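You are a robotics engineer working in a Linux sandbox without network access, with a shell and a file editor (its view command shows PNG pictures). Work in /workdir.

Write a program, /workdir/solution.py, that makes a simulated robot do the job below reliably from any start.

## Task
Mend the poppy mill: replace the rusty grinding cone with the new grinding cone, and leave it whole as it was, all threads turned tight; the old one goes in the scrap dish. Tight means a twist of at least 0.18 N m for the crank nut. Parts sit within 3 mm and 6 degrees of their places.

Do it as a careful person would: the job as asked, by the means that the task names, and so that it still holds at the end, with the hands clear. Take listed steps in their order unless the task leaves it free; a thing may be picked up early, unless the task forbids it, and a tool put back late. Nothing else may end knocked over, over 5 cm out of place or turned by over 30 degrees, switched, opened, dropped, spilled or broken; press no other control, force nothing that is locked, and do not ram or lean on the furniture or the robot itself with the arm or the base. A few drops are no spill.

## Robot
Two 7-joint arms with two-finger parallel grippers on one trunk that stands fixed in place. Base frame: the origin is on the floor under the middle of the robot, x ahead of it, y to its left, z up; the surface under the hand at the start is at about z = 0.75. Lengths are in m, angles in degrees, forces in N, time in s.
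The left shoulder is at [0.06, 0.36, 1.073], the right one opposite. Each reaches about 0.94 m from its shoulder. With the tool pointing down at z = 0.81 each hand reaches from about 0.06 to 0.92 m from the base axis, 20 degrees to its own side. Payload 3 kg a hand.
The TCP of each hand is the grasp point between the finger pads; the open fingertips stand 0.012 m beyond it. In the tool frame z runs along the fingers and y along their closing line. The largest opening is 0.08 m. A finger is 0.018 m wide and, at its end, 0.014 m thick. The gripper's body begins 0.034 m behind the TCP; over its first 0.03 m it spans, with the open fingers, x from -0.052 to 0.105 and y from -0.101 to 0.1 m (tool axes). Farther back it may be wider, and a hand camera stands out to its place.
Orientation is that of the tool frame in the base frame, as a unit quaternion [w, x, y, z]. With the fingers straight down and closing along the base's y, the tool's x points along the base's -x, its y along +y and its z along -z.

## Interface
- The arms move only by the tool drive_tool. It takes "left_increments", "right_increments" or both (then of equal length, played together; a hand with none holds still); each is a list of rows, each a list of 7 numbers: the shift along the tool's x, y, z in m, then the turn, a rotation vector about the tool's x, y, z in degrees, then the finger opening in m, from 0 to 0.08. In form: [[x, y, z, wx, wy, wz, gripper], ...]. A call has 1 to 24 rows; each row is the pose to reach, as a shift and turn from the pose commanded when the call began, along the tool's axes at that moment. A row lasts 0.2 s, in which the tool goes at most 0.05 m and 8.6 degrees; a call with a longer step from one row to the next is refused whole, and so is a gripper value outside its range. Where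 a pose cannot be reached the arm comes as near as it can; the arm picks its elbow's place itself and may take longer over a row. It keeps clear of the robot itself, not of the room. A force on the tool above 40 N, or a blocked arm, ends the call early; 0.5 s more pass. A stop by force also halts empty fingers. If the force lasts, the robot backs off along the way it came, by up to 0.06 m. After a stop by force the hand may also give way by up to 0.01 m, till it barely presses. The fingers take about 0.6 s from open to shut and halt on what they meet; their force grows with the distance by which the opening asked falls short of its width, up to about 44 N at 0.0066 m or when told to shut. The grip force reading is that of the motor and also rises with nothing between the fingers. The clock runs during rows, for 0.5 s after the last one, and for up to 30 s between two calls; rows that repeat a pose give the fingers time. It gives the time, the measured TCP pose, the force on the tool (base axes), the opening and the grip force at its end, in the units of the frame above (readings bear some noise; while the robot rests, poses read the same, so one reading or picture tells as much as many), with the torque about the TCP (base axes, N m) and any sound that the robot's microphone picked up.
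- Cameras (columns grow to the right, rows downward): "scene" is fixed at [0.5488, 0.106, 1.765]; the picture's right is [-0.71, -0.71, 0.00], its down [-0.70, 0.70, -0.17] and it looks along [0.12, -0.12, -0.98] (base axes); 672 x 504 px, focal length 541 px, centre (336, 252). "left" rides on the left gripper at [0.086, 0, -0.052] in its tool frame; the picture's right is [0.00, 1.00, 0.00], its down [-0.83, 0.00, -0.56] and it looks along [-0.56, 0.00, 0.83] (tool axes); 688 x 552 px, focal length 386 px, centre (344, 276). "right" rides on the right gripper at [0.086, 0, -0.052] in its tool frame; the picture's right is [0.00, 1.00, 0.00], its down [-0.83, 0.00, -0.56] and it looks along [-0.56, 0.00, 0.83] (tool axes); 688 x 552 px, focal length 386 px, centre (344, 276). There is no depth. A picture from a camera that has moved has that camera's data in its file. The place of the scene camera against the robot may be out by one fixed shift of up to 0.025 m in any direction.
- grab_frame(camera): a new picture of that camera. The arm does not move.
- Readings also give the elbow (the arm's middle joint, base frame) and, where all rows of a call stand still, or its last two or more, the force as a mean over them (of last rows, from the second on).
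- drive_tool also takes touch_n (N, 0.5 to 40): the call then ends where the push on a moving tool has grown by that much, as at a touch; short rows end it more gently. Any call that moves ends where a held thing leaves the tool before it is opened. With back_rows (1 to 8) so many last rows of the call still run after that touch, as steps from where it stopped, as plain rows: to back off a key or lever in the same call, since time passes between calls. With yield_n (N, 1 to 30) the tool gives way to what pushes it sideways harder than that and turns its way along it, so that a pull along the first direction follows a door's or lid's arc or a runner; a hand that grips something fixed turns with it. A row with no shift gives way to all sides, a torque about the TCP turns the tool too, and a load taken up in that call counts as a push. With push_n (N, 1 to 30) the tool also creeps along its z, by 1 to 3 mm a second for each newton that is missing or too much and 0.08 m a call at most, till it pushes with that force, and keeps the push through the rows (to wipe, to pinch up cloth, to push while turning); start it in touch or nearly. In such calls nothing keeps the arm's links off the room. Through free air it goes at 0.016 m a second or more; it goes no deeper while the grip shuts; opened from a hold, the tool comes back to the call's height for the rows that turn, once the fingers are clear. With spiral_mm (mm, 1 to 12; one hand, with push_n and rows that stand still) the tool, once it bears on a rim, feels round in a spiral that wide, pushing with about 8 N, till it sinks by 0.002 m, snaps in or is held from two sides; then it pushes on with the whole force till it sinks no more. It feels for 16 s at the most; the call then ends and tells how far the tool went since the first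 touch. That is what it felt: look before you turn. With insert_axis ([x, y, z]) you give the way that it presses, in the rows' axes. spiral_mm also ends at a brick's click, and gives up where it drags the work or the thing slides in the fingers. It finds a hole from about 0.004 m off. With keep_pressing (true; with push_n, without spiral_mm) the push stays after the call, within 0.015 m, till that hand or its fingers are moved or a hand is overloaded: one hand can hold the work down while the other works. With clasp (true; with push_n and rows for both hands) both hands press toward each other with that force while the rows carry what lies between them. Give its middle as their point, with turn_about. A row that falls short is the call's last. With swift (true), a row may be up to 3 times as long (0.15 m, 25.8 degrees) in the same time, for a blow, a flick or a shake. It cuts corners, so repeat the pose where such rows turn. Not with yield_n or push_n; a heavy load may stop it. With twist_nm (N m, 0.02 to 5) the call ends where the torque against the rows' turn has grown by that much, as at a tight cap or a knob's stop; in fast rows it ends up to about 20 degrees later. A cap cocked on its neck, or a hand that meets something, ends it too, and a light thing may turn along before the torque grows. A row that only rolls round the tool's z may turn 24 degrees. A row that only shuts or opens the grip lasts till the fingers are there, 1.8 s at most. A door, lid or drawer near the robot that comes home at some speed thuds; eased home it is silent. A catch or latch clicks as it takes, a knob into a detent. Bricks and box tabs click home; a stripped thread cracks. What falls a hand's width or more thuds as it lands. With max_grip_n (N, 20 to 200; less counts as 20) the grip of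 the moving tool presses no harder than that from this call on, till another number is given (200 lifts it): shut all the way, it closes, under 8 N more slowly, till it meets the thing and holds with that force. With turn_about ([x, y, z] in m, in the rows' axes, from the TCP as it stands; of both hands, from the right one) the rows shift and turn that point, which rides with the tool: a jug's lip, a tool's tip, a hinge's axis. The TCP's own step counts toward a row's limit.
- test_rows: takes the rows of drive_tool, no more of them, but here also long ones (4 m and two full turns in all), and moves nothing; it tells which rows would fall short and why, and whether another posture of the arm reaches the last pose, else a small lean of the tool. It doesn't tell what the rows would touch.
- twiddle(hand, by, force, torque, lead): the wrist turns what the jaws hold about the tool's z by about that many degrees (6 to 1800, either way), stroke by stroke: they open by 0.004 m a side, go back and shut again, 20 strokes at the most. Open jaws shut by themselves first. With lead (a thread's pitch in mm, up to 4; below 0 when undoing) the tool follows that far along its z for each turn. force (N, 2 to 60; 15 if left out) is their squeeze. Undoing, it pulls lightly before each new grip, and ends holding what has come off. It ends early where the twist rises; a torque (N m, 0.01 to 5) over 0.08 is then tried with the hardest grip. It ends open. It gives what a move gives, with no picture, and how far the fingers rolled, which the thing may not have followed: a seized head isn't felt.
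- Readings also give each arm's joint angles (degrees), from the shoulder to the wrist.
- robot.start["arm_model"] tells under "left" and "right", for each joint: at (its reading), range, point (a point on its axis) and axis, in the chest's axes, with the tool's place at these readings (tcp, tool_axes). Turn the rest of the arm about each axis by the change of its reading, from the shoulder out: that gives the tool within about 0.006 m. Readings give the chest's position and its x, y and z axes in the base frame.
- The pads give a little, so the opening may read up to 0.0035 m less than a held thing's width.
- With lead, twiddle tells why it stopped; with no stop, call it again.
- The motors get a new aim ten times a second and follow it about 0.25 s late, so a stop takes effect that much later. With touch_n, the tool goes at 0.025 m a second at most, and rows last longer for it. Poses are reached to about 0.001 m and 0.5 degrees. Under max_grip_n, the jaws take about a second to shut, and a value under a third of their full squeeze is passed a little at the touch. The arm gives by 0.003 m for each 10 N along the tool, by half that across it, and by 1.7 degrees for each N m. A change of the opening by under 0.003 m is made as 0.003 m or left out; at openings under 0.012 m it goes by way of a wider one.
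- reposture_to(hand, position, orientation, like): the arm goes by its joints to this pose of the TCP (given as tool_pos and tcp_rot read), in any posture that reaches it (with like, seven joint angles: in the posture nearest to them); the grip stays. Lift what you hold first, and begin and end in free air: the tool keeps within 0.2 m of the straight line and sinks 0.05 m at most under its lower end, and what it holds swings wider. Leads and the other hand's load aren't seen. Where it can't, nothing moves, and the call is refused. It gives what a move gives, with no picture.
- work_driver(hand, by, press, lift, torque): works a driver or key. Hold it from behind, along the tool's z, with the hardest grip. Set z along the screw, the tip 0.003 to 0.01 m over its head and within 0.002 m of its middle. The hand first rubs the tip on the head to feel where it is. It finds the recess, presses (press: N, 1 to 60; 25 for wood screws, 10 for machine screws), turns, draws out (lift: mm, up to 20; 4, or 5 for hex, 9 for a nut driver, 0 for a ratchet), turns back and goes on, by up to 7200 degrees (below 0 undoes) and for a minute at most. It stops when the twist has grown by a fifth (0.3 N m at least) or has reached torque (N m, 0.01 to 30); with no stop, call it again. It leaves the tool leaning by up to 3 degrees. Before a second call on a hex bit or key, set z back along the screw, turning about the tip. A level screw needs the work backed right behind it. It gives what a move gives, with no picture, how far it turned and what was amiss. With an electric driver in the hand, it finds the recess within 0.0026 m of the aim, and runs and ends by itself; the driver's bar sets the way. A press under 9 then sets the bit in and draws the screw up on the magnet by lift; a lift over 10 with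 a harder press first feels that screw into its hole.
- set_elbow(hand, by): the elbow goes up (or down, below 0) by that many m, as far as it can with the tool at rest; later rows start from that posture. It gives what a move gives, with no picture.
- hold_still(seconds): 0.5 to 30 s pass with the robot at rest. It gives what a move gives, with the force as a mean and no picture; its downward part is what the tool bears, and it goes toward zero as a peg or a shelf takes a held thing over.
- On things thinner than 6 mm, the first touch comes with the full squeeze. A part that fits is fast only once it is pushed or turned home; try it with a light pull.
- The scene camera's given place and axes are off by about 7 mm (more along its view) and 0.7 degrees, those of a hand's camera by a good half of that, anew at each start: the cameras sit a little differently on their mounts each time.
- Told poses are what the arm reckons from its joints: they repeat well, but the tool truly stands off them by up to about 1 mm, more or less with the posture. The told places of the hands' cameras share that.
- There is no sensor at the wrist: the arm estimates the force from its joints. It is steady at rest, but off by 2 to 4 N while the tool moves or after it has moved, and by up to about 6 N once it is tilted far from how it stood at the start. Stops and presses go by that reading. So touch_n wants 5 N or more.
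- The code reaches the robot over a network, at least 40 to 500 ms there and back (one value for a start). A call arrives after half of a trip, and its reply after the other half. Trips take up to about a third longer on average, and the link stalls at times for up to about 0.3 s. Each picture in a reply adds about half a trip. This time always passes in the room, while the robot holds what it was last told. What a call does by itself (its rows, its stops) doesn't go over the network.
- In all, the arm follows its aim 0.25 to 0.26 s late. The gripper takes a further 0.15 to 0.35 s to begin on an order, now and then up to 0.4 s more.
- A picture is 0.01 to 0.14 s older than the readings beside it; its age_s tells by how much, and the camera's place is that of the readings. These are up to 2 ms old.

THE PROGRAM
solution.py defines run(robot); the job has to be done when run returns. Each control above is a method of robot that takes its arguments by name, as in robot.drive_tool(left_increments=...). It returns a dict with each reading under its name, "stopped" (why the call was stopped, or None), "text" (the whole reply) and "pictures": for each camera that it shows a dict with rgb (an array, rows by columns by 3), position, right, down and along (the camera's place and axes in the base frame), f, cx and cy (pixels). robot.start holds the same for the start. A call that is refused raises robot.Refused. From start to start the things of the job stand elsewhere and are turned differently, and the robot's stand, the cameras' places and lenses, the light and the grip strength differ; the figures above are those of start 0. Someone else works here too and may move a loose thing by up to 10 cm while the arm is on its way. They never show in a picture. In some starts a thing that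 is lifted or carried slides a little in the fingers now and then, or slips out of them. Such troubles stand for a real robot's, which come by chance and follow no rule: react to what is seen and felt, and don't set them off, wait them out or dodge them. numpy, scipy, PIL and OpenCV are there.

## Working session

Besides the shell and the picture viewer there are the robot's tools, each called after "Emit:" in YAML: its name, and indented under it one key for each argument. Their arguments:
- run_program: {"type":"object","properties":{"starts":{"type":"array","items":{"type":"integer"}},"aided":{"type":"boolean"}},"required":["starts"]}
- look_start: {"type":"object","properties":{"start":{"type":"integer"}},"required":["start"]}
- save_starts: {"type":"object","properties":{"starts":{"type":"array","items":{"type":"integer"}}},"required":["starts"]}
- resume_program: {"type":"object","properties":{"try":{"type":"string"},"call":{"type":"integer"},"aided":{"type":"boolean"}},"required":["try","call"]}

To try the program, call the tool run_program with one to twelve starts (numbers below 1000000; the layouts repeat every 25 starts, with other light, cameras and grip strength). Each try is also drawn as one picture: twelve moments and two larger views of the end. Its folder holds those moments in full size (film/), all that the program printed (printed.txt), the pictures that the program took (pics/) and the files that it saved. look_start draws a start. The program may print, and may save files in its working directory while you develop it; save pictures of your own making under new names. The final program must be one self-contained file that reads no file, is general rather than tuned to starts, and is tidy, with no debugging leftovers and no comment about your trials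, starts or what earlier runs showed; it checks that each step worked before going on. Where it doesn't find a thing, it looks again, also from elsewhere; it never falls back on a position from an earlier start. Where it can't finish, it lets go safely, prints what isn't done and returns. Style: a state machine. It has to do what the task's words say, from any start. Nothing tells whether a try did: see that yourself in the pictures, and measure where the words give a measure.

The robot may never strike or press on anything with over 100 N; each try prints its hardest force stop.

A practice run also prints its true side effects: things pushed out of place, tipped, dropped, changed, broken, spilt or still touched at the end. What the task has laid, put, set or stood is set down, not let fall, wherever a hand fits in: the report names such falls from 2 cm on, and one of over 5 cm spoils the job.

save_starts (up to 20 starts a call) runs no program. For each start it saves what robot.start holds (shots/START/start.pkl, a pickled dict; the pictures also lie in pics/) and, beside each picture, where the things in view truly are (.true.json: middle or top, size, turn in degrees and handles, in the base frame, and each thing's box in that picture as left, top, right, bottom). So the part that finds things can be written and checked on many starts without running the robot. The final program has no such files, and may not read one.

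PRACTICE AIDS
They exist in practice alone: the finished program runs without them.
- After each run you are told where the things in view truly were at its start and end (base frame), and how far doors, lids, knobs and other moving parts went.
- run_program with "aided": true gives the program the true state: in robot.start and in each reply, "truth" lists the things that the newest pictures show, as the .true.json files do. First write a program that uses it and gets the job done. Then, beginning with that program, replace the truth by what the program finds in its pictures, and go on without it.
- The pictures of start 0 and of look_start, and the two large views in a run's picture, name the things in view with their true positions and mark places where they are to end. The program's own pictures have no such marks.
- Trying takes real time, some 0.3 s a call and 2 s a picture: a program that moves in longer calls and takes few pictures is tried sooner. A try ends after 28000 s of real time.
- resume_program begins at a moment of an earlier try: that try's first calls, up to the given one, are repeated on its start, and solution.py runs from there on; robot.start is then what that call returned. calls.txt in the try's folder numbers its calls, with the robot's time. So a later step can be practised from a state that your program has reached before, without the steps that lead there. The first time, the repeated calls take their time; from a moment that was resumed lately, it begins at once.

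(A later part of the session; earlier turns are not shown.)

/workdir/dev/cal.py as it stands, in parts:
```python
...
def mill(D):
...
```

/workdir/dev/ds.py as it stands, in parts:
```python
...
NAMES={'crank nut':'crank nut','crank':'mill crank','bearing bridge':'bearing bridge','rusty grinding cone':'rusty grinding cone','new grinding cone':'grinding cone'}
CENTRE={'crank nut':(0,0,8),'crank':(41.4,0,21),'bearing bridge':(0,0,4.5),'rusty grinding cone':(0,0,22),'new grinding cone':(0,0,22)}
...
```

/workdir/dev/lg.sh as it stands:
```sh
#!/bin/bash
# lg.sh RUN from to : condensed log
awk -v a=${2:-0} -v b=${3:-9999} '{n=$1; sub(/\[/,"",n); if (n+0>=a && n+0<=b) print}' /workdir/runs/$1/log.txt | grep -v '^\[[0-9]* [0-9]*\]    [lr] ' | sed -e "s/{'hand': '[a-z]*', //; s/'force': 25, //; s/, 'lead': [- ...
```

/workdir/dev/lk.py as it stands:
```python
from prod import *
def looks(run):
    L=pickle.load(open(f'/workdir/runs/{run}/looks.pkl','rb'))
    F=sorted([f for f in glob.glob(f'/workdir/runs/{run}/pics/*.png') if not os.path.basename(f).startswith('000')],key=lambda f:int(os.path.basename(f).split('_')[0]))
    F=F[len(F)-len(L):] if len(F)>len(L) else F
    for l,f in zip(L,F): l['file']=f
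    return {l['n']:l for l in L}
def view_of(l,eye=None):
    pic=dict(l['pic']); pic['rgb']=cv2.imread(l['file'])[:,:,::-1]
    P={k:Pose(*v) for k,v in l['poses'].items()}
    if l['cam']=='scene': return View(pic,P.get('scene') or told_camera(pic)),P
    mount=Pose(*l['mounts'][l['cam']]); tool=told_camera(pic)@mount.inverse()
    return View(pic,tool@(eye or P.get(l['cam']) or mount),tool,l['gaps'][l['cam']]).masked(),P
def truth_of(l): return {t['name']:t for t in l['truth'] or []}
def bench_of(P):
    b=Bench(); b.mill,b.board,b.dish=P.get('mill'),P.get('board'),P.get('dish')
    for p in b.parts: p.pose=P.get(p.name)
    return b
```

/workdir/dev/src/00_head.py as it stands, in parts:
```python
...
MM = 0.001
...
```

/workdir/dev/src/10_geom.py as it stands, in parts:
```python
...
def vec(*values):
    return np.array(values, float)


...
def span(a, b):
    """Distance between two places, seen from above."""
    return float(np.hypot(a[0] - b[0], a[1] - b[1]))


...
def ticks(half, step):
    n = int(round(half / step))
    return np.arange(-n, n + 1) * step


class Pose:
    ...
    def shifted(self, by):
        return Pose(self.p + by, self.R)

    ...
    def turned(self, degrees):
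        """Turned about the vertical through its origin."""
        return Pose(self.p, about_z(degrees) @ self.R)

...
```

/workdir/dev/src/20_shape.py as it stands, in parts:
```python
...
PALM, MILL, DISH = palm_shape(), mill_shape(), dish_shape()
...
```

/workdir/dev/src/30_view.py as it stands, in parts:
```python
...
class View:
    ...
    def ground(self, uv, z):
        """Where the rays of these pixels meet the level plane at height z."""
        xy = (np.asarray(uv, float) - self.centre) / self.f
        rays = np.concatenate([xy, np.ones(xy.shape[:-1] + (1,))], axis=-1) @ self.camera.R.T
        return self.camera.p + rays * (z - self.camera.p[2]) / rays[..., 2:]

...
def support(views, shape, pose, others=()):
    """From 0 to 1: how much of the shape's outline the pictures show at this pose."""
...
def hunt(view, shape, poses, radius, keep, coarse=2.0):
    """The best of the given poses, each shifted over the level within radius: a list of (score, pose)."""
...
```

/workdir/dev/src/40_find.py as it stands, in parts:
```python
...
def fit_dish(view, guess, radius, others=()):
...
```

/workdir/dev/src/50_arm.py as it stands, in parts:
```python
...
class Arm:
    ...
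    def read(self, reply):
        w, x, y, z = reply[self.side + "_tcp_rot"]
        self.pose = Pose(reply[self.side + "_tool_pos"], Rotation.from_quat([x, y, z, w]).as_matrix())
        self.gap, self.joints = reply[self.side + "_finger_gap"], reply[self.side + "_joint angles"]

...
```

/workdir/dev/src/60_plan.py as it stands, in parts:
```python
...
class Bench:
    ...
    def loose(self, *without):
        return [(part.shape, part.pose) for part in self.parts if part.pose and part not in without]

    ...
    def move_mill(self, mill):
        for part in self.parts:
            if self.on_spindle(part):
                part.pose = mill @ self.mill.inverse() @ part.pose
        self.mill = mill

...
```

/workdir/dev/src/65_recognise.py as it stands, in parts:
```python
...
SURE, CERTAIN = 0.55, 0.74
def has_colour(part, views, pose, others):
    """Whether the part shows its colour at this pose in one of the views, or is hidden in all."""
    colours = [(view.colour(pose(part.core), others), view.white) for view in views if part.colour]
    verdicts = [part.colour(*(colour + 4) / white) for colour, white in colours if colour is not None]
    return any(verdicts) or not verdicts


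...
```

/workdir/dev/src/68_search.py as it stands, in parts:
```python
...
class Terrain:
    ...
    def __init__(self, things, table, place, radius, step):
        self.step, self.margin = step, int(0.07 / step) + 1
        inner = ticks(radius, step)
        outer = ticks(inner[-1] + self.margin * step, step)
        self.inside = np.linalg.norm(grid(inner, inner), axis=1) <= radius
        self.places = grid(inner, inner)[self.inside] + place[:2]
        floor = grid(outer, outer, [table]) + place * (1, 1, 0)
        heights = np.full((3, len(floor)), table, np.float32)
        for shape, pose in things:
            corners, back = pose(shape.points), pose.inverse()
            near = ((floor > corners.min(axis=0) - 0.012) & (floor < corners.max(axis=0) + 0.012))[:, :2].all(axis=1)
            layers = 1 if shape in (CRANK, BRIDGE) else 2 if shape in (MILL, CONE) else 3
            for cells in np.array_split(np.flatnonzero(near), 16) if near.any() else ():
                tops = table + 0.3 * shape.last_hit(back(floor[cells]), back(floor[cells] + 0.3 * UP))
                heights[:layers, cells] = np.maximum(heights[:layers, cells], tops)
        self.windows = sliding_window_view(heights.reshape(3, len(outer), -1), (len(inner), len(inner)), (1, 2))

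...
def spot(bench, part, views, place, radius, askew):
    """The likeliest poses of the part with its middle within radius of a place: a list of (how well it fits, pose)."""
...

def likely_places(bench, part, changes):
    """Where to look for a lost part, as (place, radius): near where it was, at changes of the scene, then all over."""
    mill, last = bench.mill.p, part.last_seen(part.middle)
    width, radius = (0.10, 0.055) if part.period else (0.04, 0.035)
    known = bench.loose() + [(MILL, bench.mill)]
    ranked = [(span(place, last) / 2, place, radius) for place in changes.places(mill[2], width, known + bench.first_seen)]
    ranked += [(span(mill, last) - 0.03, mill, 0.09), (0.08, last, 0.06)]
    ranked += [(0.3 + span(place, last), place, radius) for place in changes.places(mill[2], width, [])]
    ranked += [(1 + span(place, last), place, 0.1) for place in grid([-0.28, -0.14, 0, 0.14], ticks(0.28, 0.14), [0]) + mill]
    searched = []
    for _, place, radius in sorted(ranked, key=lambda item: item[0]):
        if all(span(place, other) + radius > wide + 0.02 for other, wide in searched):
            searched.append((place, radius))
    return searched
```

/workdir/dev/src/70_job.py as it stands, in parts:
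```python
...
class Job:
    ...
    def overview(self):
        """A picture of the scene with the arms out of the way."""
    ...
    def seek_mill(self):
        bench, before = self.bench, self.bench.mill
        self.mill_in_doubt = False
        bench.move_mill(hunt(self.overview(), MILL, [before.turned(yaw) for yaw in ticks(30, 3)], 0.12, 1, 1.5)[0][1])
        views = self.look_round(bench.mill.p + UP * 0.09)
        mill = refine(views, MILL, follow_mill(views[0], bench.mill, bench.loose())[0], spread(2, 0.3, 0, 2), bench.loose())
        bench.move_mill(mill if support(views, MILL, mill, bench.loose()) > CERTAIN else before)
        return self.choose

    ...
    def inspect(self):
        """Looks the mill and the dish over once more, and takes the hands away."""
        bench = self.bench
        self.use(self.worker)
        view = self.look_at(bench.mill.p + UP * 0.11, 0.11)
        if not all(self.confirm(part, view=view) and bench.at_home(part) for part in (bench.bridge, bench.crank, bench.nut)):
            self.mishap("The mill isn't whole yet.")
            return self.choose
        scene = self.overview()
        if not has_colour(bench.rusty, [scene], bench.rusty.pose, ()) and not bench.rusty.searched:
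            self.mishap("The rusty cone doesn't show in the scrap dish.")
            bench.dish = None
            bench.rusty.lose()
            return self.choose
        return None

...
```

```bash
cd /workdir/dev; sed -i 's/int(0.07 \/ step) + 1/int(0.08 \/ step) + 1/' src/68_search.py; (timeout 570 python t9.py 0 > /tmp/new0.txt 2>&1 & timeout 570 python t9.py 1 > /tmp/new1.txt 2>&1; wait; cat /tmp/new0.txt /tmp/new1.txt | sort -n | sed 's/ \[(.*//; s/ s1.00//g' | cut -c1-130); grep -h "spot" ../runs/0{25,26,30}*/log.txt -H | grep "crank askew=True\|bridge askew" | grep -v "start27\|start130" | sed -E 's/.*runs\/([^/]*)\/log.txt:\[([0-9]*) [0-9]*\] *spot ([a-z ]*) askew=(True|False) (q[0-9.]*).*ERR (\[[^]]*\]) true (.*) \(.*/\1 \2 \3 \4 \5 \6 \7/' | grep -v "q0.[0-5]"
```

```text
0 crank n T 144 q0.77 e6 t35 / wrong q0.77 e6 t35 3s
1 crank T 90 q0.81 e1 t92 7s
2 bearing T 171 q0.98 e1 t9 / wrong q0.62 s0.23 e39 t88 4s 
3 rusty g T 0 q0.93 e0 t0 / wrong q0.56 s0.92 e8 t111 3s
4 new gri T 107 q0.74 s0.96 e1 t107 / wrong q0.45 s0.44 e19 t108 3s
5 crank n T 90 q0.82 e0 t87 / wrong q0.67 s0.93 e4 t41 4s
6 crank T 90 q0.88 e1 t88 7s
7 bearing T 0 q1.00 e1 t0 4s 
8 rusty g T 90 q0.84 e1 t90 3s
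9 new gri T 23 q0.68 e6 t40 / wrong q0.68 e6 t40 5s || q0.85 e2 t27 15s
10 crank T 90 q0.89 e2 t92 6s
11 crank n T 180 q0.84 e1 t179 / wrong q0.61 s0.98 e3 t40 3s
12 crank T 90 q0.82 e1 t93 8s
13 bearing T 173 q0.99 e1 t6 4s 
14 rusty g T 0 q0.90 e1 t0 / wrong q0.57 s0.90 e8 t52 4s
15 new gri T 0 q0.90 e1 t0 / wrong q0.54 e80 t49 5s
16 crank n T 180 q0.92 s0.98 e1 t179 / wrong q0.70 s0.96 e4 t41 3s
17 crank T 90 q0.84 e1 t92 8s
18 bearing T 148 q1.00 e1 t33 / wrong q0.99 e1 t19 6s 
19 crank n T 42 q0.98 e2 t42 3s
20 crank T 90 q0.84 e1 t90 / wrong q0.61 s0.92 e6 t90 8s
21 bearing T 0 q0.99 e1 t0 5s 
22 rusty g T 19 q0.71 e8 t38 / wrong q0.71 e8 t38 3s || q0.92 e1 t18 7s
23 new gri T 105 q0.87 s0.97 e1 t105 3s
24 crank n T 42 q0.91 e0 t42 / wrong q0.69 e4 t12 3s
25 crank T 90 q0.86 e1 t90 8s
26 crank n T 90 q0.82 e0 t90 / wrong q0.60 s0.99 e6 t8 3s
27 crank T 90 q0.82 e2 t90 6s
28 bearing T 0 q0.98 e0 t0 4s 
29 new gri T 0 q0.86 e0 t0 / wrong q0.53 s0.76 e8 t112 3s
30 crank n T 17 q0.92 e2 t15 3s
31 crank T 29 q0.62 e18 t175 / wrong q0.62 e18 t175 6s || q0.91 e1 t28 / wrong q0.62 e11 t60 23s
32 new gri T 82 q0.85 e1 t83 / wrong q0.64 e6 t85 6s
33 crank n T 0 q1.00 e1 t0 3s
34 crank T 90 q0.86 e1 t89 7s
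35 bearing T 4 q0.98 e1 t5 5s 
36 crank n T 90 q0.81 e1 t89 / wrong q0.65 e6 t39 3s
37 crank T 90 q0.77 e1 t90 7s
38 bearing T 3 q0.98 e1 t3 5s 
39 rusty g T 39 q0.87 e1 t37 / wrong q0.57 e10 t106 4s
40 new gri T 107 q0.89 s0.96 e1 t107 4s
025_start11 77 crank True q0.61 [-85.8 188.6 -43.2] [689. -96. 813.] y179.0 t90
025_start11 83 crank True q0.63 [-131.6  -56.7  -22.9] [689. -96. 813.] y179.0 t90
025_start11 197 crank True q0.64 [ 309.3 -103.   -44.4] [689. -96. 813.] y178.0 t90
025_start11 203 crank True q0.61 [305.  -28.8 -34.7] [689. -96. 813.] y178.0 t90
025_start3 67 bearing bridge False q1.00 [-0.7 -1.1 -1.1] [645.  -5. 766.] y-81.0 t0
026_start11 172 crank True q0.83 [ 0.2 -0.8 -0.1] [689. -83. 813.] y178.0 t89
026_start25 66 bearing bridge False q0.66 [-80.6 -61.1 -98. ] [711.  10. 871.] y-76.0 t0
026_start25 66 bearing bridge True q0.69 [-94.2  33.9 -88.8] [711.  10. 871.] y-76.0 t0
026_start25 75 bearing bridge False q0.98 [ 0.1 -0.6  0.7] [711.  10. 871.] y-76.0 t0
026_start37 67 bearing bridge False q0.99 [ 1.2 -0.7  1.4] [648. -58. 766.] y-109.0 t0
030_start107 120 bearing bridge False q1.00 [-0.2 -0.1  0.7] [516.  -2. 754.] y-45.0 t0
030_start122 116 bearing bridge False q1.00 [-0.1 -0.3  0.8] [532.  52. 754.] y-134.0 t0
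```

```bash
cd /workdir/dev; cat > t20.py <<'E'
# re-run logged crank/bridge searches that had the part within reach
from lk import *
from ds import CENTRE,NAMES
import re
cases=[]
for f in sorted(glob.glob('../runs/0[23][0-9]_start*/log.txt')):
    run=f.split('/')[2]
    if int(run[:3])<25 or not os.path.exists(f'../runs/{run}/looks.pkl'): continue
    rad={}
    for line in open(f):
        if 'likely_places' in line: rad={(float(a),float(b)):float(r)/1e3 for a,b,r in re.findall(r'\[ *(-?[\d.]+) +(-?[\d.]+) *\]r(\d+)',line)}
        m=re.match(r'\[(\d+) \d+\] STATE search_at (crank|bearing bridge) \[ *(-?[\d.]+) +(-?[\d.]+)',line)
        if m: cur=(run,int(m[1]),m[2],float(m[3])/1e3,float(m[4])/1e3,rad.get((float(m[3]),float(m[4])),.1)); old=[]; cases.append((cur,old))
        m=re.match(r'\[(\d+) \d+\] +spot (crank|bearing bridge) askew=(\w+) q([\d.]+).*?(ERR \[[^\]]*\]|no truth)',line)
        if m: old.append((int(m[1]),m[4],m[5]))
k=0
for (run,n0,name,x,y,rad),old in cases:
    if not old: continue
    L=looks(run); ns=[n for n in L if n0<n<=old[0][0]]
    t=[truth_of(L[n]).get(NAMES[name]) for n in ns]; t=[a for a in t if a]
    if not t or span(t[0]['centre'],(x,y))>rad+.005: continue
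    t=t[0]; c=vec(*t['centre']); k+=1
    if k%2!=int(sys.argv[1]): continue
    vs=[view_of(L[n]) for n in ns]; views=[v for v,_ in vs]; b=bench_of(vs[0][1]); part=[p for p in b.parts if p.name==name][0]; part.pose=None
    place=vec(x,y,0); place[2]=b.ground(place)+.09*(span(place,b.mill.p)<.02); out=[]
    for askew in (False,True):
        t0=time.process_time(); q,p=max(spot(b,part,views,place,rad,askew),key=lambda f:f[0])
        out.append(f"q{q:.2f} e{np.linalg.norm(p(vec(*CENTRE[name])*MM)-c)*1e3:.0f} {time.process_time()-t0:.0f}s")
        if q>CERTAIN: break
    print(run,n0,name[:6],'r',rad,'T',t['tilt'],c,'old',[o[1] for o in old],'new',out,flush=True)
E
(timeout 570 python t20.py 0 > /tmp/a.txt 2>&1 & timeout 570 python t20.py 1 > /tmp/b.txt 2>&1; wait; cat /tmp/a.txt /tmp/b.txt | sort)
```

```text
025_start11 151 crank r 0.09 T 90 [ 0.69 -0.1   0.81] old ['0.40', '0.39'] new ['q0.39 e48 16s', 'q0.44 e27 39s']
025_start11 185 crank r 0.1 T 90 [ 0.69 -0.1   0.81] old ['0.43', '0.55'] new ['q0.47 e53 9s', 'q0.79 e1 18s']
025_start11 220 crank r 0.09 T 90 [ 0.69 -0.1   0.81] old ['0.39', '0.31'] new ['q0.39 e48 14s', 'q0.29 e39 31s']
025_start11 254 crank r 0.1 T 90 [ 0.69 -0.1   0.81] old ['0.42', '0.55'] new ['q0.49 e46 11s', 'q0.76 e2 22s']
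025_start11 49 crank r 0.09 T 90 [ 0.69 -0.1   0.81] old ['0.38', '0.46'] new ['q0.41 e48 20s', 'q0.41 e37 45s']
025_start11 58 crank r 0.055 T 90 [ 0.69 -0.1   0.81] old ['0.49', '0.50'] new ['q0.50 e46 8s', 'q0.80 e1 18s']
025_start11 65 crank r 0.1 T 90 [ 0.69 -0.1   0.81] old ['0.43', '0.55'] new ['q0.50 e46 9s', 'q0.54 e42 18s']
025_start3 61 bearin r 0.055 T 0 [ 0.65 -0.01  0.77] old ['1.00'] new ['q1.00 e2 5s']
026_start11 156 crank r 0.09 T 89 [ 0.69 -0.08  0.81] old ['0.38', '0.38'] new ['q0.32 e144 21s', 'q0.43 e45 39s']
026_start11 165 crank r 0.06 T 89 [ 0.69 -0.08  0.81] old ['0.51', '0.83'] new ['q0.48 e45 10s', 'q0.83 e1 15s']
026_start11 196 crank r 0.055 T 90 [ 0.53 -0.22  0.76] old ['0.81'] new ['q0.81 e1 9s']
026_start11 221 crank r 0.055 T 0 [ 0.49 -0.21  0.77] old ['0.93'] new ['q0.93 e0 10s']
026_start25 60 bearin r 0.06 T 0 [0.71 0.01 0.87] old ['0.66', '0.69'] new ['q0.66 e141 5s', 'q0.68 e132 9s']
026_start25 66 bearin r 0.09 T 0 [0.71 0.01 0.87] old ['0.98'] new ['q0.97 e1 8s']
026_start27 310 crank r 0.06 T 90 [0.64 0.19 0.78] old ['0.57', '0.62'] new ['q0.55 e54 10s', 'q0.62 e57 16s']
026_start27 589 crank r 0.055 T 90 [0.64 0.19 0.78] old ['0.59', '0.86'] new ['q0.59 e2 8s', 'q0.84 e1 18s']
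026_start27 628 crank r 0.06 T 90 [ 0.54 -0.16  0.76] old ['0.82', '0.82'] new ['q0.82 e1 10s']
026_start27 716 crank r 0.06 T 0 [0.47 0.13 0.77] old ['0.95', '0.95'] new ['q0.95 e1 11s']
026_start37 61 bearin r 0.055 T 0 [ 0.65 -0.06  0.77] old ['0.99'] new ['q0.99 e2 6s']
026_start44 171 crank r 0.055 T 90 [ 0.57 -0.18  0.76] old ['0.83'] new ['q0.82 e0 9s']
026_start44 196 crank r 0.055 T 90 [ 0.47 -0.05  0.76] old ['0.87'] new ['q0.87 e1 6s']
026_start44 219 crank r 0.055 T 0 [ 0.5  -0.05  0.77] old ['0.95'] new ['q0.95 e1 11s']
026_start44 41 crank r 0.055 T 90 [ 0.55 -0.16  0.76] old ['0.87'] new ['q0.87 e1 8s']
030_start107 114 bearin r 0.055 T 0 [ 0.52 -0.    0.75] old ['1.00'] new ['q1.00 e1 6s']
030_start122 110 bearin r 0.055 T 0 [0.53 0.05 0.75] old ['1.00'] new ['q1.00 e1 7s']
030_start27 131 bearin r 0.055 T 0 [0.5  0.17 0.75] old ['0.99'] new ['q0.99 e1 5s']
030_start27 178 crank r 0.055 T 90 [ 0.54 -0.1   0.76] old ['0.88'] new ['q0.88 e2 9s']
030_start27 208 crank r 0.055 T 0 [ 0.49 -0.1   0.77] old ['0.94'] new ['q0.94 e0 9s']
```

```bash
cd /workdir; for s in 122 27; do echo == $s; dev/lg.sh 030_start$s 0 9999 220 | grep -B4 -A7 "bridge isn't where"; dev/lg.sh 030_start$s 0 9999 220 | grep "recognise bridge" | head -1; done; echo == 134;  dev/lg.sh 030_start134 0 9999 260 | grep -A8 "STATE screw"; dev/lg.sh 030_start134 0 22 200; echo == 27; dev/lg.sh 030_start27 0 22 200
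```

```text
== 122
[103 323] spindle new cone q0.93 [764.1 -79.7 821.9] y-90.0 t0.6 ERR [ 0.3 0.1 -0.1] true [764. -80. 844.] y-43.0 t0
[103 323] STATE pick bridge
[103 323] plan bridge right h0 lean0 askew0 open+20 at [-0. -0. 9.2]
[107 327] recognise bridge q0.16 [519.1 -25.4 749.7] y-129.0 t0.1 ERR [-13.9 -59.4 0.2] true [533. 34. 754.] y-134.0 t0
[107 327] MISHAP The bridge isn't where it was expected.
[107 327] STATE search bridge
[110 332] follow_mill q0.96 [764.1 -80.4 762. ] y-89.9 t0.0 was [764.6 -80.2 762. ] y-90.0 t0.0 true None (0.1s)
[110 332] likely_places [532.2 49.6]r55 [534.4 -39.8]r60 [764.6 -80.2]r90 [ 549.6 -208.7]r55 [696.8 117. ]r55 [ 690.3 -250.5]r55 last [534.4 -39.9 749.7] true [532. 52. 754.] y-134.0 t0 (0.0s)
[110 332] STATE search_at bridge [532.2 49.6 762. ]
[116 343] spot bridge askew=False q1.00 [531.9 51.6 750.3] y45.8 t0.8 | q1.00 [531.8 51.7 750.3] y45.8 t0.2 ERR [-0.1 -0.3 0.8] true [532. 52. 754.] y-134.0 t0 (7.6s)
[116 343] STATE pick bridge
[116 343] plan bridge right h0 lean1 askew0 open+20 at [-0. 0. 9.]
[66 267] recognise bridge q1.00 [534.4 -39.9 749.7] y-135.1 t0.2 ERR [0.4 0.2 0.2] true [534. -40. 754.] y-135.0 t0
== 27
[122 412] spindle new cone q0.89 [765.3 20.8 822.1] y-90.1 t0.3 ERR [0.2 0.8 0.1] true [765. 20. 844.] y151.0 t0
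[122 412] STATE pick bridge
[122 412] plan bridge left h0 lean0 askew0 open+20 at [ 0. -0. 8.7]
[126 420] recognise bridge q0.17 [522.5 103.6 749.7] y-130.7 t0.1 ERR [ 21.5 -68.4 0.2] true [501. 172. 754.] y-139.0 t0
[126 420] MISHAP The bridge isn't where it was expected.
[126 420] STATE search bridge
[129 428] REPOSTURE [-17.7, -35.3, 1.3, 150.9, 0.8, 64.6, -16.9] 
[131 431] follow_mill q0.88 [765. 20.5 761.6] y-90.1 t0.0 was [765. 20.4 761.6] y-90.1 t0.0 true None (0.1s)
[131 431] likely_places [482.3 185.8]r55 [534.3 100.8]r60 [765. 20.4]r90 [579.2 39.3]r55 [580.2 -96.6]r55 [726.2 228. ]r55 last [534.3 100.8 749.8] true [501. 172. 754.] y-139.0 t0 (0.0s)
[131 431] STATE search_at bridge [482.3 185.8 761.6]
[137 444] spot bridge askew=False q0.99 [501.1 172.4 749.8] y40.5 t0.2 | q0.99 [501. 172.4 749.9] y40.5 t0.2 ERR [0.1 0.4 0.3] true [501. 172. 754.] y-139.0 t0 (10.9s)
[137 444] STATE pick bridge
[64 299] recognise bridge q0.98 [534.3 100.8 749.8] y-135.0 t0.0 ERR [-0.7 0.8 0.3] true [535. 100. 754.] y-135.0 t0
== 134
[173 490] STATE screw crank nut
[176 560] TW 'by': 1800, 'torque': 0.28 -> [764.3 20.8 907.6] f[-0.1 0.1 -0.3] gap39.5 gf0.2 q7 -194.1 ['fingers rolled: 1060.0', 'strokes: 7']
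[177 624] TW 'by': 1463, 'torque': 0.28 -> [764.5 20.6 905.3] f[ 0.8 0.2 -1.3] gap39.6 gf0.1 q7 -195.1 ['fingers rolled: 900.0', 'strokes: 6']
[178 662] TW 'by': 801, 'torque': 0.28 -> [763.2 19.7 903.6] f[ 0.6 1.4 -0.1] gap39.6 gf0.1 q7 -123.3 ['fingers rolled: 326.0', 'strokes: 4', 'stopped: the twist at the wrist rose to the torque asked for']
[181 664] spindle crank nut q0.68 [764.8 20.3 890.6] y-89.9 t0.2 ERR [-0.2 0.3 0.6] true [765. 20. 898.] y-134.0 t0
[181 664] spindle crank q0.91 [764.6 20.4 876.8] y-90.3 t0.5 ERR [-0.6 -0.2 0.5] true [765. -21. 897.] y-90.0 t0
[181 664] STATE inspect crank nut
[183 670] spindle bridge q0.98 [765. 20.7 866.7] y-89.8 t0.3 ERR [1. 0.7 0.2] true [764. 20. 871.] y-90.0 t0
[183 670] spindle crank q0.89 [765.2 20.5 876. ] y-89.8 t1.1 ERR [-0. 0.1 0.1] true [765. -21. 897.] y-90.0 t0
[0 0] STATE survey None
[3 5] fit_mill q0.85 [767.3 3.3 752.7] y-89.8 t0.0 (0.4s)
[3 5] fit_mill q0.35 [982.5 -78.4 758.8] y110.8 t0.0 (0.4s)
[3 5] STATE measure None
[5 10] fit_mill q0.93 [765.8 20.8 763.5] y-89.6 t0.0 (0.3s)
[11 20] measure_mill [765. 20.3 762.4] y-89.9 t0.0 was [765.8 20.8 763.5] y-89.6 t0.0 eye moved [-0.7 0.8 -0.8] true [0.765, 0.02, 0.832] (0.3s)
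[11 20] fit_mill q0.85 [765.2 8.6 758.9] y-89.7 t0.0 (0.3s)
[11 20] STATE take_stock None
[11 20] find_board [795. 19.3 762.4] y-89.9 t0.0 (0.0s)
[11 20] fit_dish q0.98 [710.7 227.9 765.2] y3.1 t0.0 true [0.71, 0.225, 0.771] (0.0s)
[11 20] fit_dish q0.44 [679.1 334.7 762. ] y5.5 t0.0 true [0.71, 0.225, 0.771] (0.0s)
[11 20] fit_dish q0.39 [ 683.7 -168.4 765.2] y-0.8 t0.0 true [0.71, 0.225, 0.771] (0.0s)
[11 20] fit_dish q0.25 [ 302.1 -322.8 762.7] y-0.2 t0.0 true [0.71, 0.225, 0.771] (0.0s)
[11 20] STATE unscrew crank nut
[14 93] TW 'by': -1800, 'torque': 1.0 -> [765.3 20.6 906.4] f[0.7 2.4 0.9] gap41.5 gf0.0 q7 97.1 ['fingers rolled: -900.0', 'strokes: 6']
[15 156] TW 'by': -1800, 'torque': 1.0 -> [764.9 20. 909.7] f[ 0.4 1.5 -2.3] gap39.5 gf0.0 q7 96.7 ['fingers rolled: -720.0', 'strokes: 5']
[16 216] TW 'by': -1800, 'torque': 1.0 -> [764.5 20.3 918.8] f[ 1.3 1.9 -0.4] gap25.6 gf24.4 q7 106.7 ['fingers rolled: -730.0', 'strokes: 5', 'stopped: it has come off its thread and is still held']
[17 218] STATE lift crank nut
[19 219] measure_hold crank nut q0.90 was [-0.2 -0.4 14. ] now [ 0.1 0.1 14.9] t0.6 [764.3 20.3 913.5] y-89.9 t0.7 ERR [-0.7 0.4 0.5] true [765. 20. 921.] y108.0 t1 (0.1s)
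[19 219] STATE park crank nut
== 27
[0 0] STATE survey None
[2 2] fit_mill q0.72 [761. 27.1 758.7] y-89.6 t0.0 (0.3s)
[2 2] fit_mill q0.35 [981.4 -29. 761.9] y-72.6 t0.0 (0.3s)
[2 2] STATE measure None
[4 6] fit_mill q0.92 [765. 20.4 761.7] y-89.9 t0.0 (0.5s)
[10 18] measure_mill [765. 20.4 761.6] y-90.1 t0.0 was [765. 20.4 761.7] y-89.9 t0.0 eye moved [-0.2 0. 0. ] true [0.765, 0.02, 0.832] (0.5s)
[10 18] fit_mill q0.73 [761.5 26.6 758.2] y-89.7 t0.0 (0.4s)
[10 18] STATE take_stock None
[10 18] find_board [799.7 15.6 761.6] y-90.6 t0.0 (0.1s)
[10 18] fit_dish q0.97 [708.3 228. 771.1] y-3.7 t0.0 true [0.71, 0.225, 0.771] (0.0s)
[10 18] fit_dish q0.46 [672.6 337.3 761.7] y9.9 t0.0 true [0.71, 0.225, 0.771] (0.0s)
[10 18] fit_dish q0.35 [666.3 111.7 761.6] y-20.9 t0.0 true [0.71, 0.225, 0.771] (0.0s)
[10 18] fit_dish q0.39 [ 671.5 -115.6 762.8] y-1.5 t0.0 true [0.71, 0.225, 0.771] (0.0s)
[10 18] STATE unscrew crank nut
[13 92] TW 'by': -1800, 'torque': 1.0 -> [764.6 19.2 907.6] f[-1.5 3.7 -2.5] gap41.7 gf0.0 q7 106.8 ['fingers rolled: -910.0', 'strokes: 6']
[14 169] TW 'by': -1800, 'torque': 1.0 -> [764.9 20.6 910.8] f[-0.7 1.7 -0.5] gap40.6 gf0.1 q7 97.1 ['fingers rolled: -890.0', 'strokes: 6']
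[15 215] TW 'by': -1800, 'torque': 1.0 -> [765. 19.8 917.7] f[-2.9 -0.8 -1. ] gap25.7 gf23.7 q7 97.3 ['fingers rolled: -540.0', 'strokes: 4', 'stopped: it has come off its thread and is still held']
[16 216] STATE lift crank nut
[18 218] measure_hold crank nut q0.85 was [-0.7 0.1 14. ] now [ 0.1 0.1 15.2] t0.6 [765.1 19.7 912.7] y-90.0 t0.6 ERR [ 0.2 0.7 -0.3] true [765. 19. 921.] y98.0 t1 (0.2s)
[18 218] STATE park crank nut
[22 225] measure_hold crank nut q0.81 was [ 0.1 0.1 15.2] now [ 1.1 0.1 14.8] t0.7 [574.6 41.5 775. ] y163.0 t0.7 ERR [-0.4 0.4 0. ] true [575. 41. 783.] y-9.0 t1 (0.1s)
[22 225] lower lean1 [575. 40.4 749.6] y163.0 t0.0
```

View /workdir/runs/030_start27/film.png

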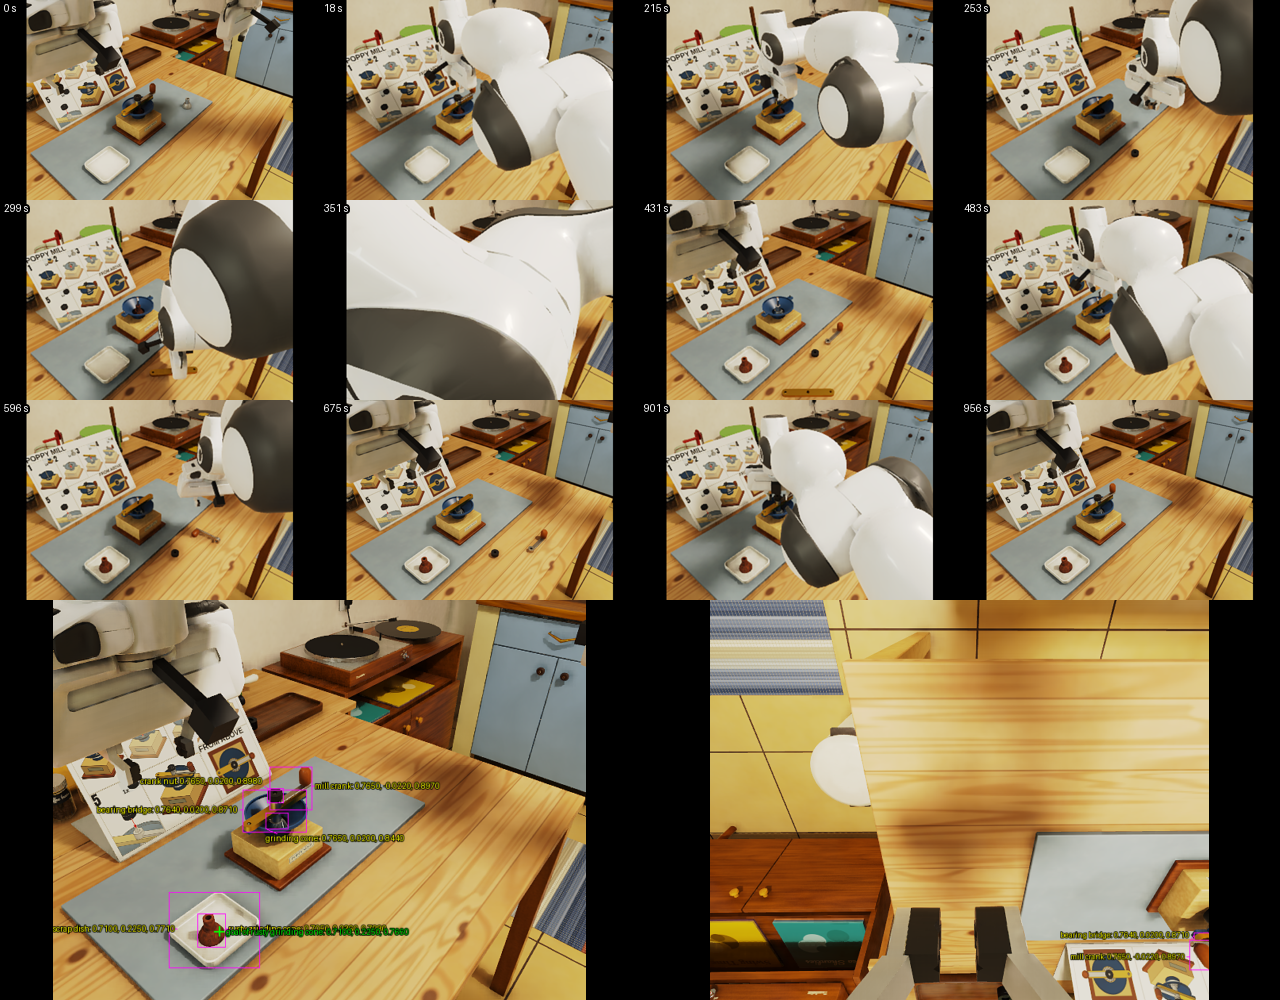

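```bash
cd /workdir; dev/lg.sh 030_start134 20 175 170 | grep "STATE\|lower\|measure_hold" | sed 's/ERR.*//' | cut -c1-130 | sed -n 1,70p; dev/lg.sh 030_start118 0 9999 200 | grep -B3 -A12 "isn't where"
```

```text
[23 226] measure_hold crank nut q0.89 was [ 0.1 0.1 14.9] now [ 0.6 0.1 14.7] t0.7 [575.7 39.9 775.6] y153.5 t0.1 
[23 226] lower lean1 [575. 40.3 750.4] y153.2 t0.0
[28 233] STATE pick crank
[34 243] STATE lift crank
[36 246] measure_hold crank q0.89 was [ 0.3 -0.1 14.2] now [ 0.4 -0.1 15.2] t0.3 [765.8 20.3 913.5] y-89.8 t0.1 
[36 246] STATE park crank
[40 253] measure_hold crank q0.88 was [ 0.4 -0.1 15.2] now [ 0.3 -0.1 15.2] t0.4 [575.2 200.8 775.3] y-89.8 t0.1 
[40 253] lower lean0 [574.9 201.3 750.1] y-89.9 t0.0
[45 260] STATE pick bridge
[52 272] STATE lift bridge
[54 275] measure_hold bridge q0.96 was [-0.1 -0.7 10.5] now [ 0.4 -0. 10.8] t0.5 [765.8 19.9 914.9] y-89.9 t0.4 
[54 275] STATE park bridge
[58 280] measure_hold bridge q0.96 was [ 0.4 -0. 10.8] now [ 0.3 -0. 10.8] t0.5 [536. -20.4 776.8] y-44.7 t0.4 
[58 280] lower lean1 [535. -19.7 751.7] y-44.9 t0.0
[63 288] STATE pick rusty cone
[70 302] STATE lift rusty cone
[73 308] measure_hold rusty cone q0.86 was [ 0.2 -0.2 46.7] now [ 0.9 -0.1 47.1] t0.4 [765.6 20.7 914. ] y-90.0 t0.8 
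[73 308] STATE scrap rusty cone
[76 313] measure_hold rusty cone q0.87 was [ 0.9 -0.1 47.1] now [ 0.7 -0.1 47.5] t0.6 [711.5 227.1 793.6] y-90.1 t0.1 
[76 313] lower lean1 [708.4 226.9 768.2] y-90.2 t0.0
[81 320] STATE pick new cone
[88 334] STATE lift new cone
[90 336] measure_hold new cone q0.93 was [-0.2 -0.1 39.4] now [-0.3 0.2 39.5] t0.5 [ 726.3 -152.7 782.2] y0.0 t0.2 
[90 336] STATE fit new cone
[90 336] STATE park new cone
[93 340] measure_hold new cone q0.92 was [-0.3 0.2 39.5] now [-0.5 0.2 39.7] t0.6 [494.9 100. 774.8] y0.1 t0.2 
[93 340] lower lean1 [495. 100.3 750.2] y-0.0 t0.0
[99 351] STATE pick new cone
[107 369] STATE lift new cone
[109 370] measure_hold new cone q0.90 was [-1.3 -0.2 39.1] now [-0.6 0. 39.2] t0.1 [496.2 100.8 770.9] y-0.0 t0.4 
[109 370] STATE fit new cone
[113 376] measure_hold new cone q0.90 was [-0.6 0. 39.2] now [-0.7 -0. 39.2] t0.1 [765.6 20. 909.7] y-0.0 t0.5 
[119 388] STATE pick bridge
[126 399] STATE lift bridge
[128 400] measure_hold bridge q0.98 was [-0.9 -0.2 13.2] now [-0.5 0. 13.7] t0.3 [536.9 -20.5 770.3] y-44.7 t0.1 
[128 400] STATE fit bridge
[132 405] measure_hold bridge q0.97 was [-0.5 0. 13.7] now [-0.5 -0. 13.7] t0.2 [764.9 20.6 910.1] y-89.8 t0.2 
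[137 413] STATE pick crank
[144 425] STATE lift crank
[146 427] measure_hold crank q0.92 was [-0.6 1. 14.2] now [-0.7 0.1 14.1] t0.5 [575.3 199.6 770.2] y-89.1 t0.3 
[146 427] STATE fit crank
[150 432] measure_hold crank q0.86 was [-0.7 0.1 14.1] now [-0.5 0. 14. ] t0.6 [764.7 20.8 910.4] y-90.0 t0.3 
[155 440] STATE pick crank nut
[161 450] STATE lift crank nut
[163 452] measure_hold crank nut q0.87 was [-1.3 0.2 13.3] now [ 0.2 -0. 13.2] t0.6 [575.8 40.2 771.4] y153.2 t0.4 
[163 452] STATE fit crank nut
[167 457] measure_hold crank nut q0.84 was [ 0.2 -0. 13.2] now [ 0.7 -0. 13. ] t0.7 [765.7 20.7 910.1] y160.2 t0.1 
[173 490] STATE screw crank nut
[82 316] STATE pick new cone
[82 316] plan new cone left h0 lean0 askew0 open+20 at [0. 0. 6.]
[86 321] recognise new cone q0.44 [ 606.2 -162.5 748.2] y0.0 t0.2 ERR [-8.8 -3.5 -8.8] true [ 615. -159. 779.] y-24.0 t27
[86 321] MISHAP The new cone isn't where it was expected.
[86 321] STATE search new cone
[89 326] follow_mill q0.97 [765. 20.1 760.4] y-90.1 t0.0 was [764.8 19.8 760.4] y-90.1 t0.0 true None (0.1s)
[89 326] likely_places [ 604.3 -154.2]r60 [600.4 134.3]r35 [711.8 173. ]r35 [764.8 19.8]r90 [541.4 -17.1]r35 [577.4 47.3]r35 last [ 604.3 -154.2 748.4] true [ 615. -159. 779.] y-24.0 t27 (0.0s)
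[89 326] STATE search_at new cone [ 604.3 -154.2 764.4]
[95 338] spot new cone askew=False q0.76 [ 629.4 -157.5 762.1] y-179.3 t35.9 | q0.72 [ 630.9 -150.8 763. ] y-160.7 t39.7 ERR [1.5 0.8 0.9] true [ 615. -159. 779.] y-24.0 t27 (4.9s)
[95 338] STATE pick new cone
[95 338] plan new cone left h0 lean36 askew0 open+20 at [0. 0. 6.]
[97 346] recognise new cone q0.73 [ 630.1 -157.9 760.4] y-179.1 t35.0 ERR [ 2.5 0.2 -0.5] true [ 615. -159. 779.] y-24.0 t27
[97 346] plan new cone left h0 lean36 askew0 open+20 at [0. 0. 6.]
[100 351] STATE lift new cone
[102 352] measure_hold new cone q0.87 was [-0.1 -0. 38.7] now [-1.7 0.3 39. ] t3.1 [ 630.4 -158.3 781.4] y179.6 t36.5 ERR [-0.7 0.2 -0.9] true [ 618. -158. 800.] y-29.0 t36 (0.2s)
[102 352] STATE fit new cone
```

```bash
cd /workdir/dev; python - <<'E'
def sub(f,a,b):
    s=open(f).read(); assert s.count(a)==1,(f,a,s.count(a)); open(f,'w').write(s.replace(a,b))
f='src/70_job.py'
sub(f,'''        if not has_colour(bench.rusty, [scene], bench.rusty.pose, ()) and not bench.rusty.searched:
''','''        shown = fit_dish(scene, Pose(bench.dish.p), 0.01)[1] > SURE and has_colour(bench.rusty, [scene], bench.rusty.pose, ())
        if not (shown or bench.rusty.searched):
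''')
sub(f,'''        bench, before = self.bench, self.bench.mill
        self.mill_in_doubt = False
        bench.move_mill(hunt(self.overview(), MILL, [before.turned(yaw) for yaw in ticks(30, 3)], 0.12, 1, 1.5)[0][1])
''','''        bench, before, scene = self.bench, self.bench.mill, self.overview()
        self.mill_in_doubt = False
        guess = hunt(scene, MILL, [before.turned(yaw) for yaw in ticks(30, 3)], 0.12, 1, 1.5)[0][1]
        if support([scene], MILL, guess, bench.loose()) > SURE:
            bench.move_mill(guess)
''')
E
cat > t21.py <<'E'
from lk import *
for f in sorted(glob.glob('../runs/0[23][0-9]_start*/looks.pkl')):
    run=f.split('/')[2]
    if int(run[:3])<25: continue
    l=list(looks(run).values())[-1]
    if l['cam']!='scene': continue
    v,P=view_of(l); b=bench_of(P)
    if not b.rusty.pose: continue
    d,q=fit_dish(v,Pose(b.dish.p),.01)
    g=hunt(v,MILL,[b.mill.shifted(vec(.04,.05,0)).turned(y) for y in ticks(9,3)],.12,1,1.5)[0][1]
    print(run,f'{q:.2f}',has_colour(b.rusty,[v],b.rusty.pose,()),f'{support([v],MILL,g):.2f} {span(g.p,b.mill.p)*1e3:.0f}',end=' | ')
E
python t21.py
```

```text
025_start1 0.99 True 0.83 2 | 025_start11 1.00 True 0.94 2 | 025_start15 0.99 True 0.83 1 | 025_start16 1.00 True 0.81 2 | 025_start17 1.00 True 0.84 2 | 025_start18 1.00 True 0.83 1 | 025_start22 1.00 True 0.85 1 | 025_start23 1.00 True 0.84 1 | 025_start24 0.99 True 0.81 1 | 025_start3 0.98 True 0.80 1 | 025_start8 0.99 True 0.82 0 | 025_start9 1.00 True 0.81 1 | 026_start11 1.00 True 0.86 2 | 026_start25 0.99 True 0.86 2 | 026_start27 0.00 False 0.23 90 | 026_start29 0.99 True 0.83 2 | 026_start31 1.00 True 0.84 1 | 026_start32 0.99 True 0.85 1 | 026_start35 1.00 True 0.81 1 | 026_start37 0.99 True 0.82 1 | 026_start38 1.00 True 0.81 1 | 026_start39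 1.00 True 0.84 1 | 026_start44 0.99 True 0.81 1 | 026_start45 1.00 True 0.85 0 | 030_start107 1.00 True 0.86 1 | 030_start111 1.00 True 0.84 2 | 030_start114 1.00 True 0.86 1 | 030_start116 0.98 True 0.83 1 | 030_start118 1.00 True 0.85 1 | 030_start122 0.98 True 0.81 2 | 030_start134 0.98 True 0.85 1 | 030_start143 1.00 True 0.81 1 | 030_start145 0.99 True 0.85 1 | 030_start149 1.00 True 0.84 1 | 030_start27 0.98 True 0.78 5 | 
```

```bash
cd /workdir/dev; grep -l "twist_nm\|twiddle" e*.py elib.py; for d in ../runs/0[01]*; do n=$(grep -c "twist_nm" $d/solution.py 2>/dev/null); [ "$n" != "0" ] && echo -n "$(basename $d):$n "; done | cut -c1-600; echo; cat e13.py | head -50
```

```text
e11.py
e12.py
e2.py
e5.py
e6.py
e9.py
007_start0:1 008_start0:1 010_start0:2 010_start1:2 010_start18:2 010_start19:2 010_start21:2 010_start8:2 011_start0:2 011_start1:2 011_start18:2 011_start8:2 014_start0:1 014_start1:1 014_start10:1 014_start11:1 014_start12:1 014_start2:1 014_start3:1 014_start4:1 014_start5:1 014_start6:1 014_start7:1 014_start9:1 015_start5:1 016_start0:1 016_start1:1 016_start11:1 016_start13:1 016_start14:1 016_start18:1 016_start2:1 016_start3:1 016_start4:1 016_start5:1 016_start8:1 016_start9:1 017_start0:1 017_start1:1 017_start11:1 017_start8:1 018_start0:1 019_start0:1 



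def run(robot):
    arm=Arm(robot,'right'); p=vec(.50,-.20,.86)
    def probe(yaw,rot,z0,g=.03):
        tool=pointing_down(p,yaw).nudged(vec(0,0,0,*rot))
        try:
            arm.go(tool,opening=g); arm.go(tool.at_height(.75+z0),0.02)
            arm.go(tool.at_height(.745),.003,touch_n=6); o=robot.hold_still(seconds=.5); arm.read(o)
            low=lambda sh:(arm.pose(sh.points)[:,2].min()-.75)*1e3
            print(yaw,rot,g,f"z {arm.pose.p[2]*1e3-750:.1f} lean {lean_of(arm.pose):.1f} model palm {low(PALM):.1f} tips {low(fingers_shape(g)):.1f}",o['right_contact_force'],o['right_wrist_torque'],[round(q) for q in o['right_joint angles']])
            arm.go(arm.aim.at_height(.86))
        except Blocked: print(yaw,rot,'blocked',np.round(arm.joints)); arm.go(arm.aim.at_height(.88))
    for a,z in ((52,.035),(58,.045),(66,.055),(76,.07)): probe(-90,(0,a,0),z)
    for a,z in ((33,.04),(38,.05),(45,.06),(55,.08)): probe(90,(0,-a,0),z)
    for a,z in ((30,.04),(40,.06)): probe(0,(-a,0,0),z); probe(0,(a,0,0),z)
```

```bash
cd /workdir/dev; cat e9.py | cut -c1-220; echo ------; cat e12.py | cut -c1-220; for d in ../runs/0{04,05,06,07,08,09,12,13,20,21,22,23,24}_*; do echo "## $d $(wc -l < $d/printed.txt)"; done
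```

```text
def run(robot):
    T={t['name']:t for t in robot.start['truth']}
    if 'crank nut' not in T: return print('no nut')
    c=vec(*T['crank nut']['centre']); h='left' if c[1]>-0.01 else 'right'
    a=A(robot,h); a.g=0.04; yaw=np.degrees(np.arctan2(c[1]-(0.36 if h=='left' else -0.36),c[0]-0.06))
    c=c+vec(0.8,0.4,6)*MM
    a.go(down(c+UP*0.05,yaw),0.04); a.go(down(c,yaw),0.01); a.show('at')
    def tw(**k):
        a.o=robot.twiddle(hand=h,**k); a.aim=pose_of(a.o,h); a.show(str(k)); a.truth('crank nut','mill crank','poppy mill')
    tw(by=-720,force=30,torque=1.0,lead=-1.25)
    tw(by=1000,force=20,torque=0.3,lead=1.25)
    tw(by=200,force=20,torque=0.3,lead=1.25)
------


def run(robot):
    a=A(robot,'right'); names=('mill crank','crank nut','poppy mill')
    m=vec(.765,-.080,.908)
    def at(yaw,dz=0): return down(m+about_z(yaw)@vec(.082,0,0)+UP*dz,yaw+180)
    def push(ys):
        a.g=.04; a.go(a.aim.at_height(.96)); a.go(at(ys[0],.05),.03); a.show('over')
        a.go(at(ys[0]),.004,touch_n=10); a.g=.0245; a.drive([[0]*6+[a.g]]); a.show('cage')
        for y in ys[1:]:
            a.go(at(y),.002,touch_n=12); a.show(f'y{y}'); a.truth(*names)
        a.g=.04; a.drive([[0]*6+[a.g]]); a.go(a.aim.raised(.05))
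    def nut(bys):
        a.go(down(m.copy()+UP*.05,25)); a.go(down(m-UP*.004,25),.004,touch_n=10)
        for by in bys:
            a.o=robot.twiddle(hand='right',by=by,force=25,torque=.28 if by>0 else 1.0,lead=1.25*np.sign(by)); a.show(f'tw{by}'); a.truth(*names)
        a.aim=pose_of(a.o,'right')
    push([-90,-94,-100,-95,-90]); nut([-120]); push([-90,-94,-100]); nut([300]); push([-100,-95,-89.5]); nut([-60,200])
## ../runs/004_start0 37
## ../runs/005_start0 43
## ../runs/006_start0 20
## ../runs/007_start0 45
## ../runs/008_start0 68
## ../runs/009_start1 21
## ../runs/009_start10 21
## ../runs/009_start19 21
## ../runs/009_start2 21
## ../runs/009_start20 21
## ../runs/009_start3 21
## ../runs/009_start4 21
## ../runs/009_start5 21
## ../runs/009_start6 21
## ../runs/009_start7 21
## ../runs/009_start8 21
## ../runs/009_start9 21
## ../runs/012_start18 12
## ../runs/013_start1 7
## ../runs/013_start18 7
## ../runs/020_start0 24
## ../runs/021_start1 30
## ../runs/022_start0 14
## ../runs/023_start0 15
## ../runs/024_start8 12
```

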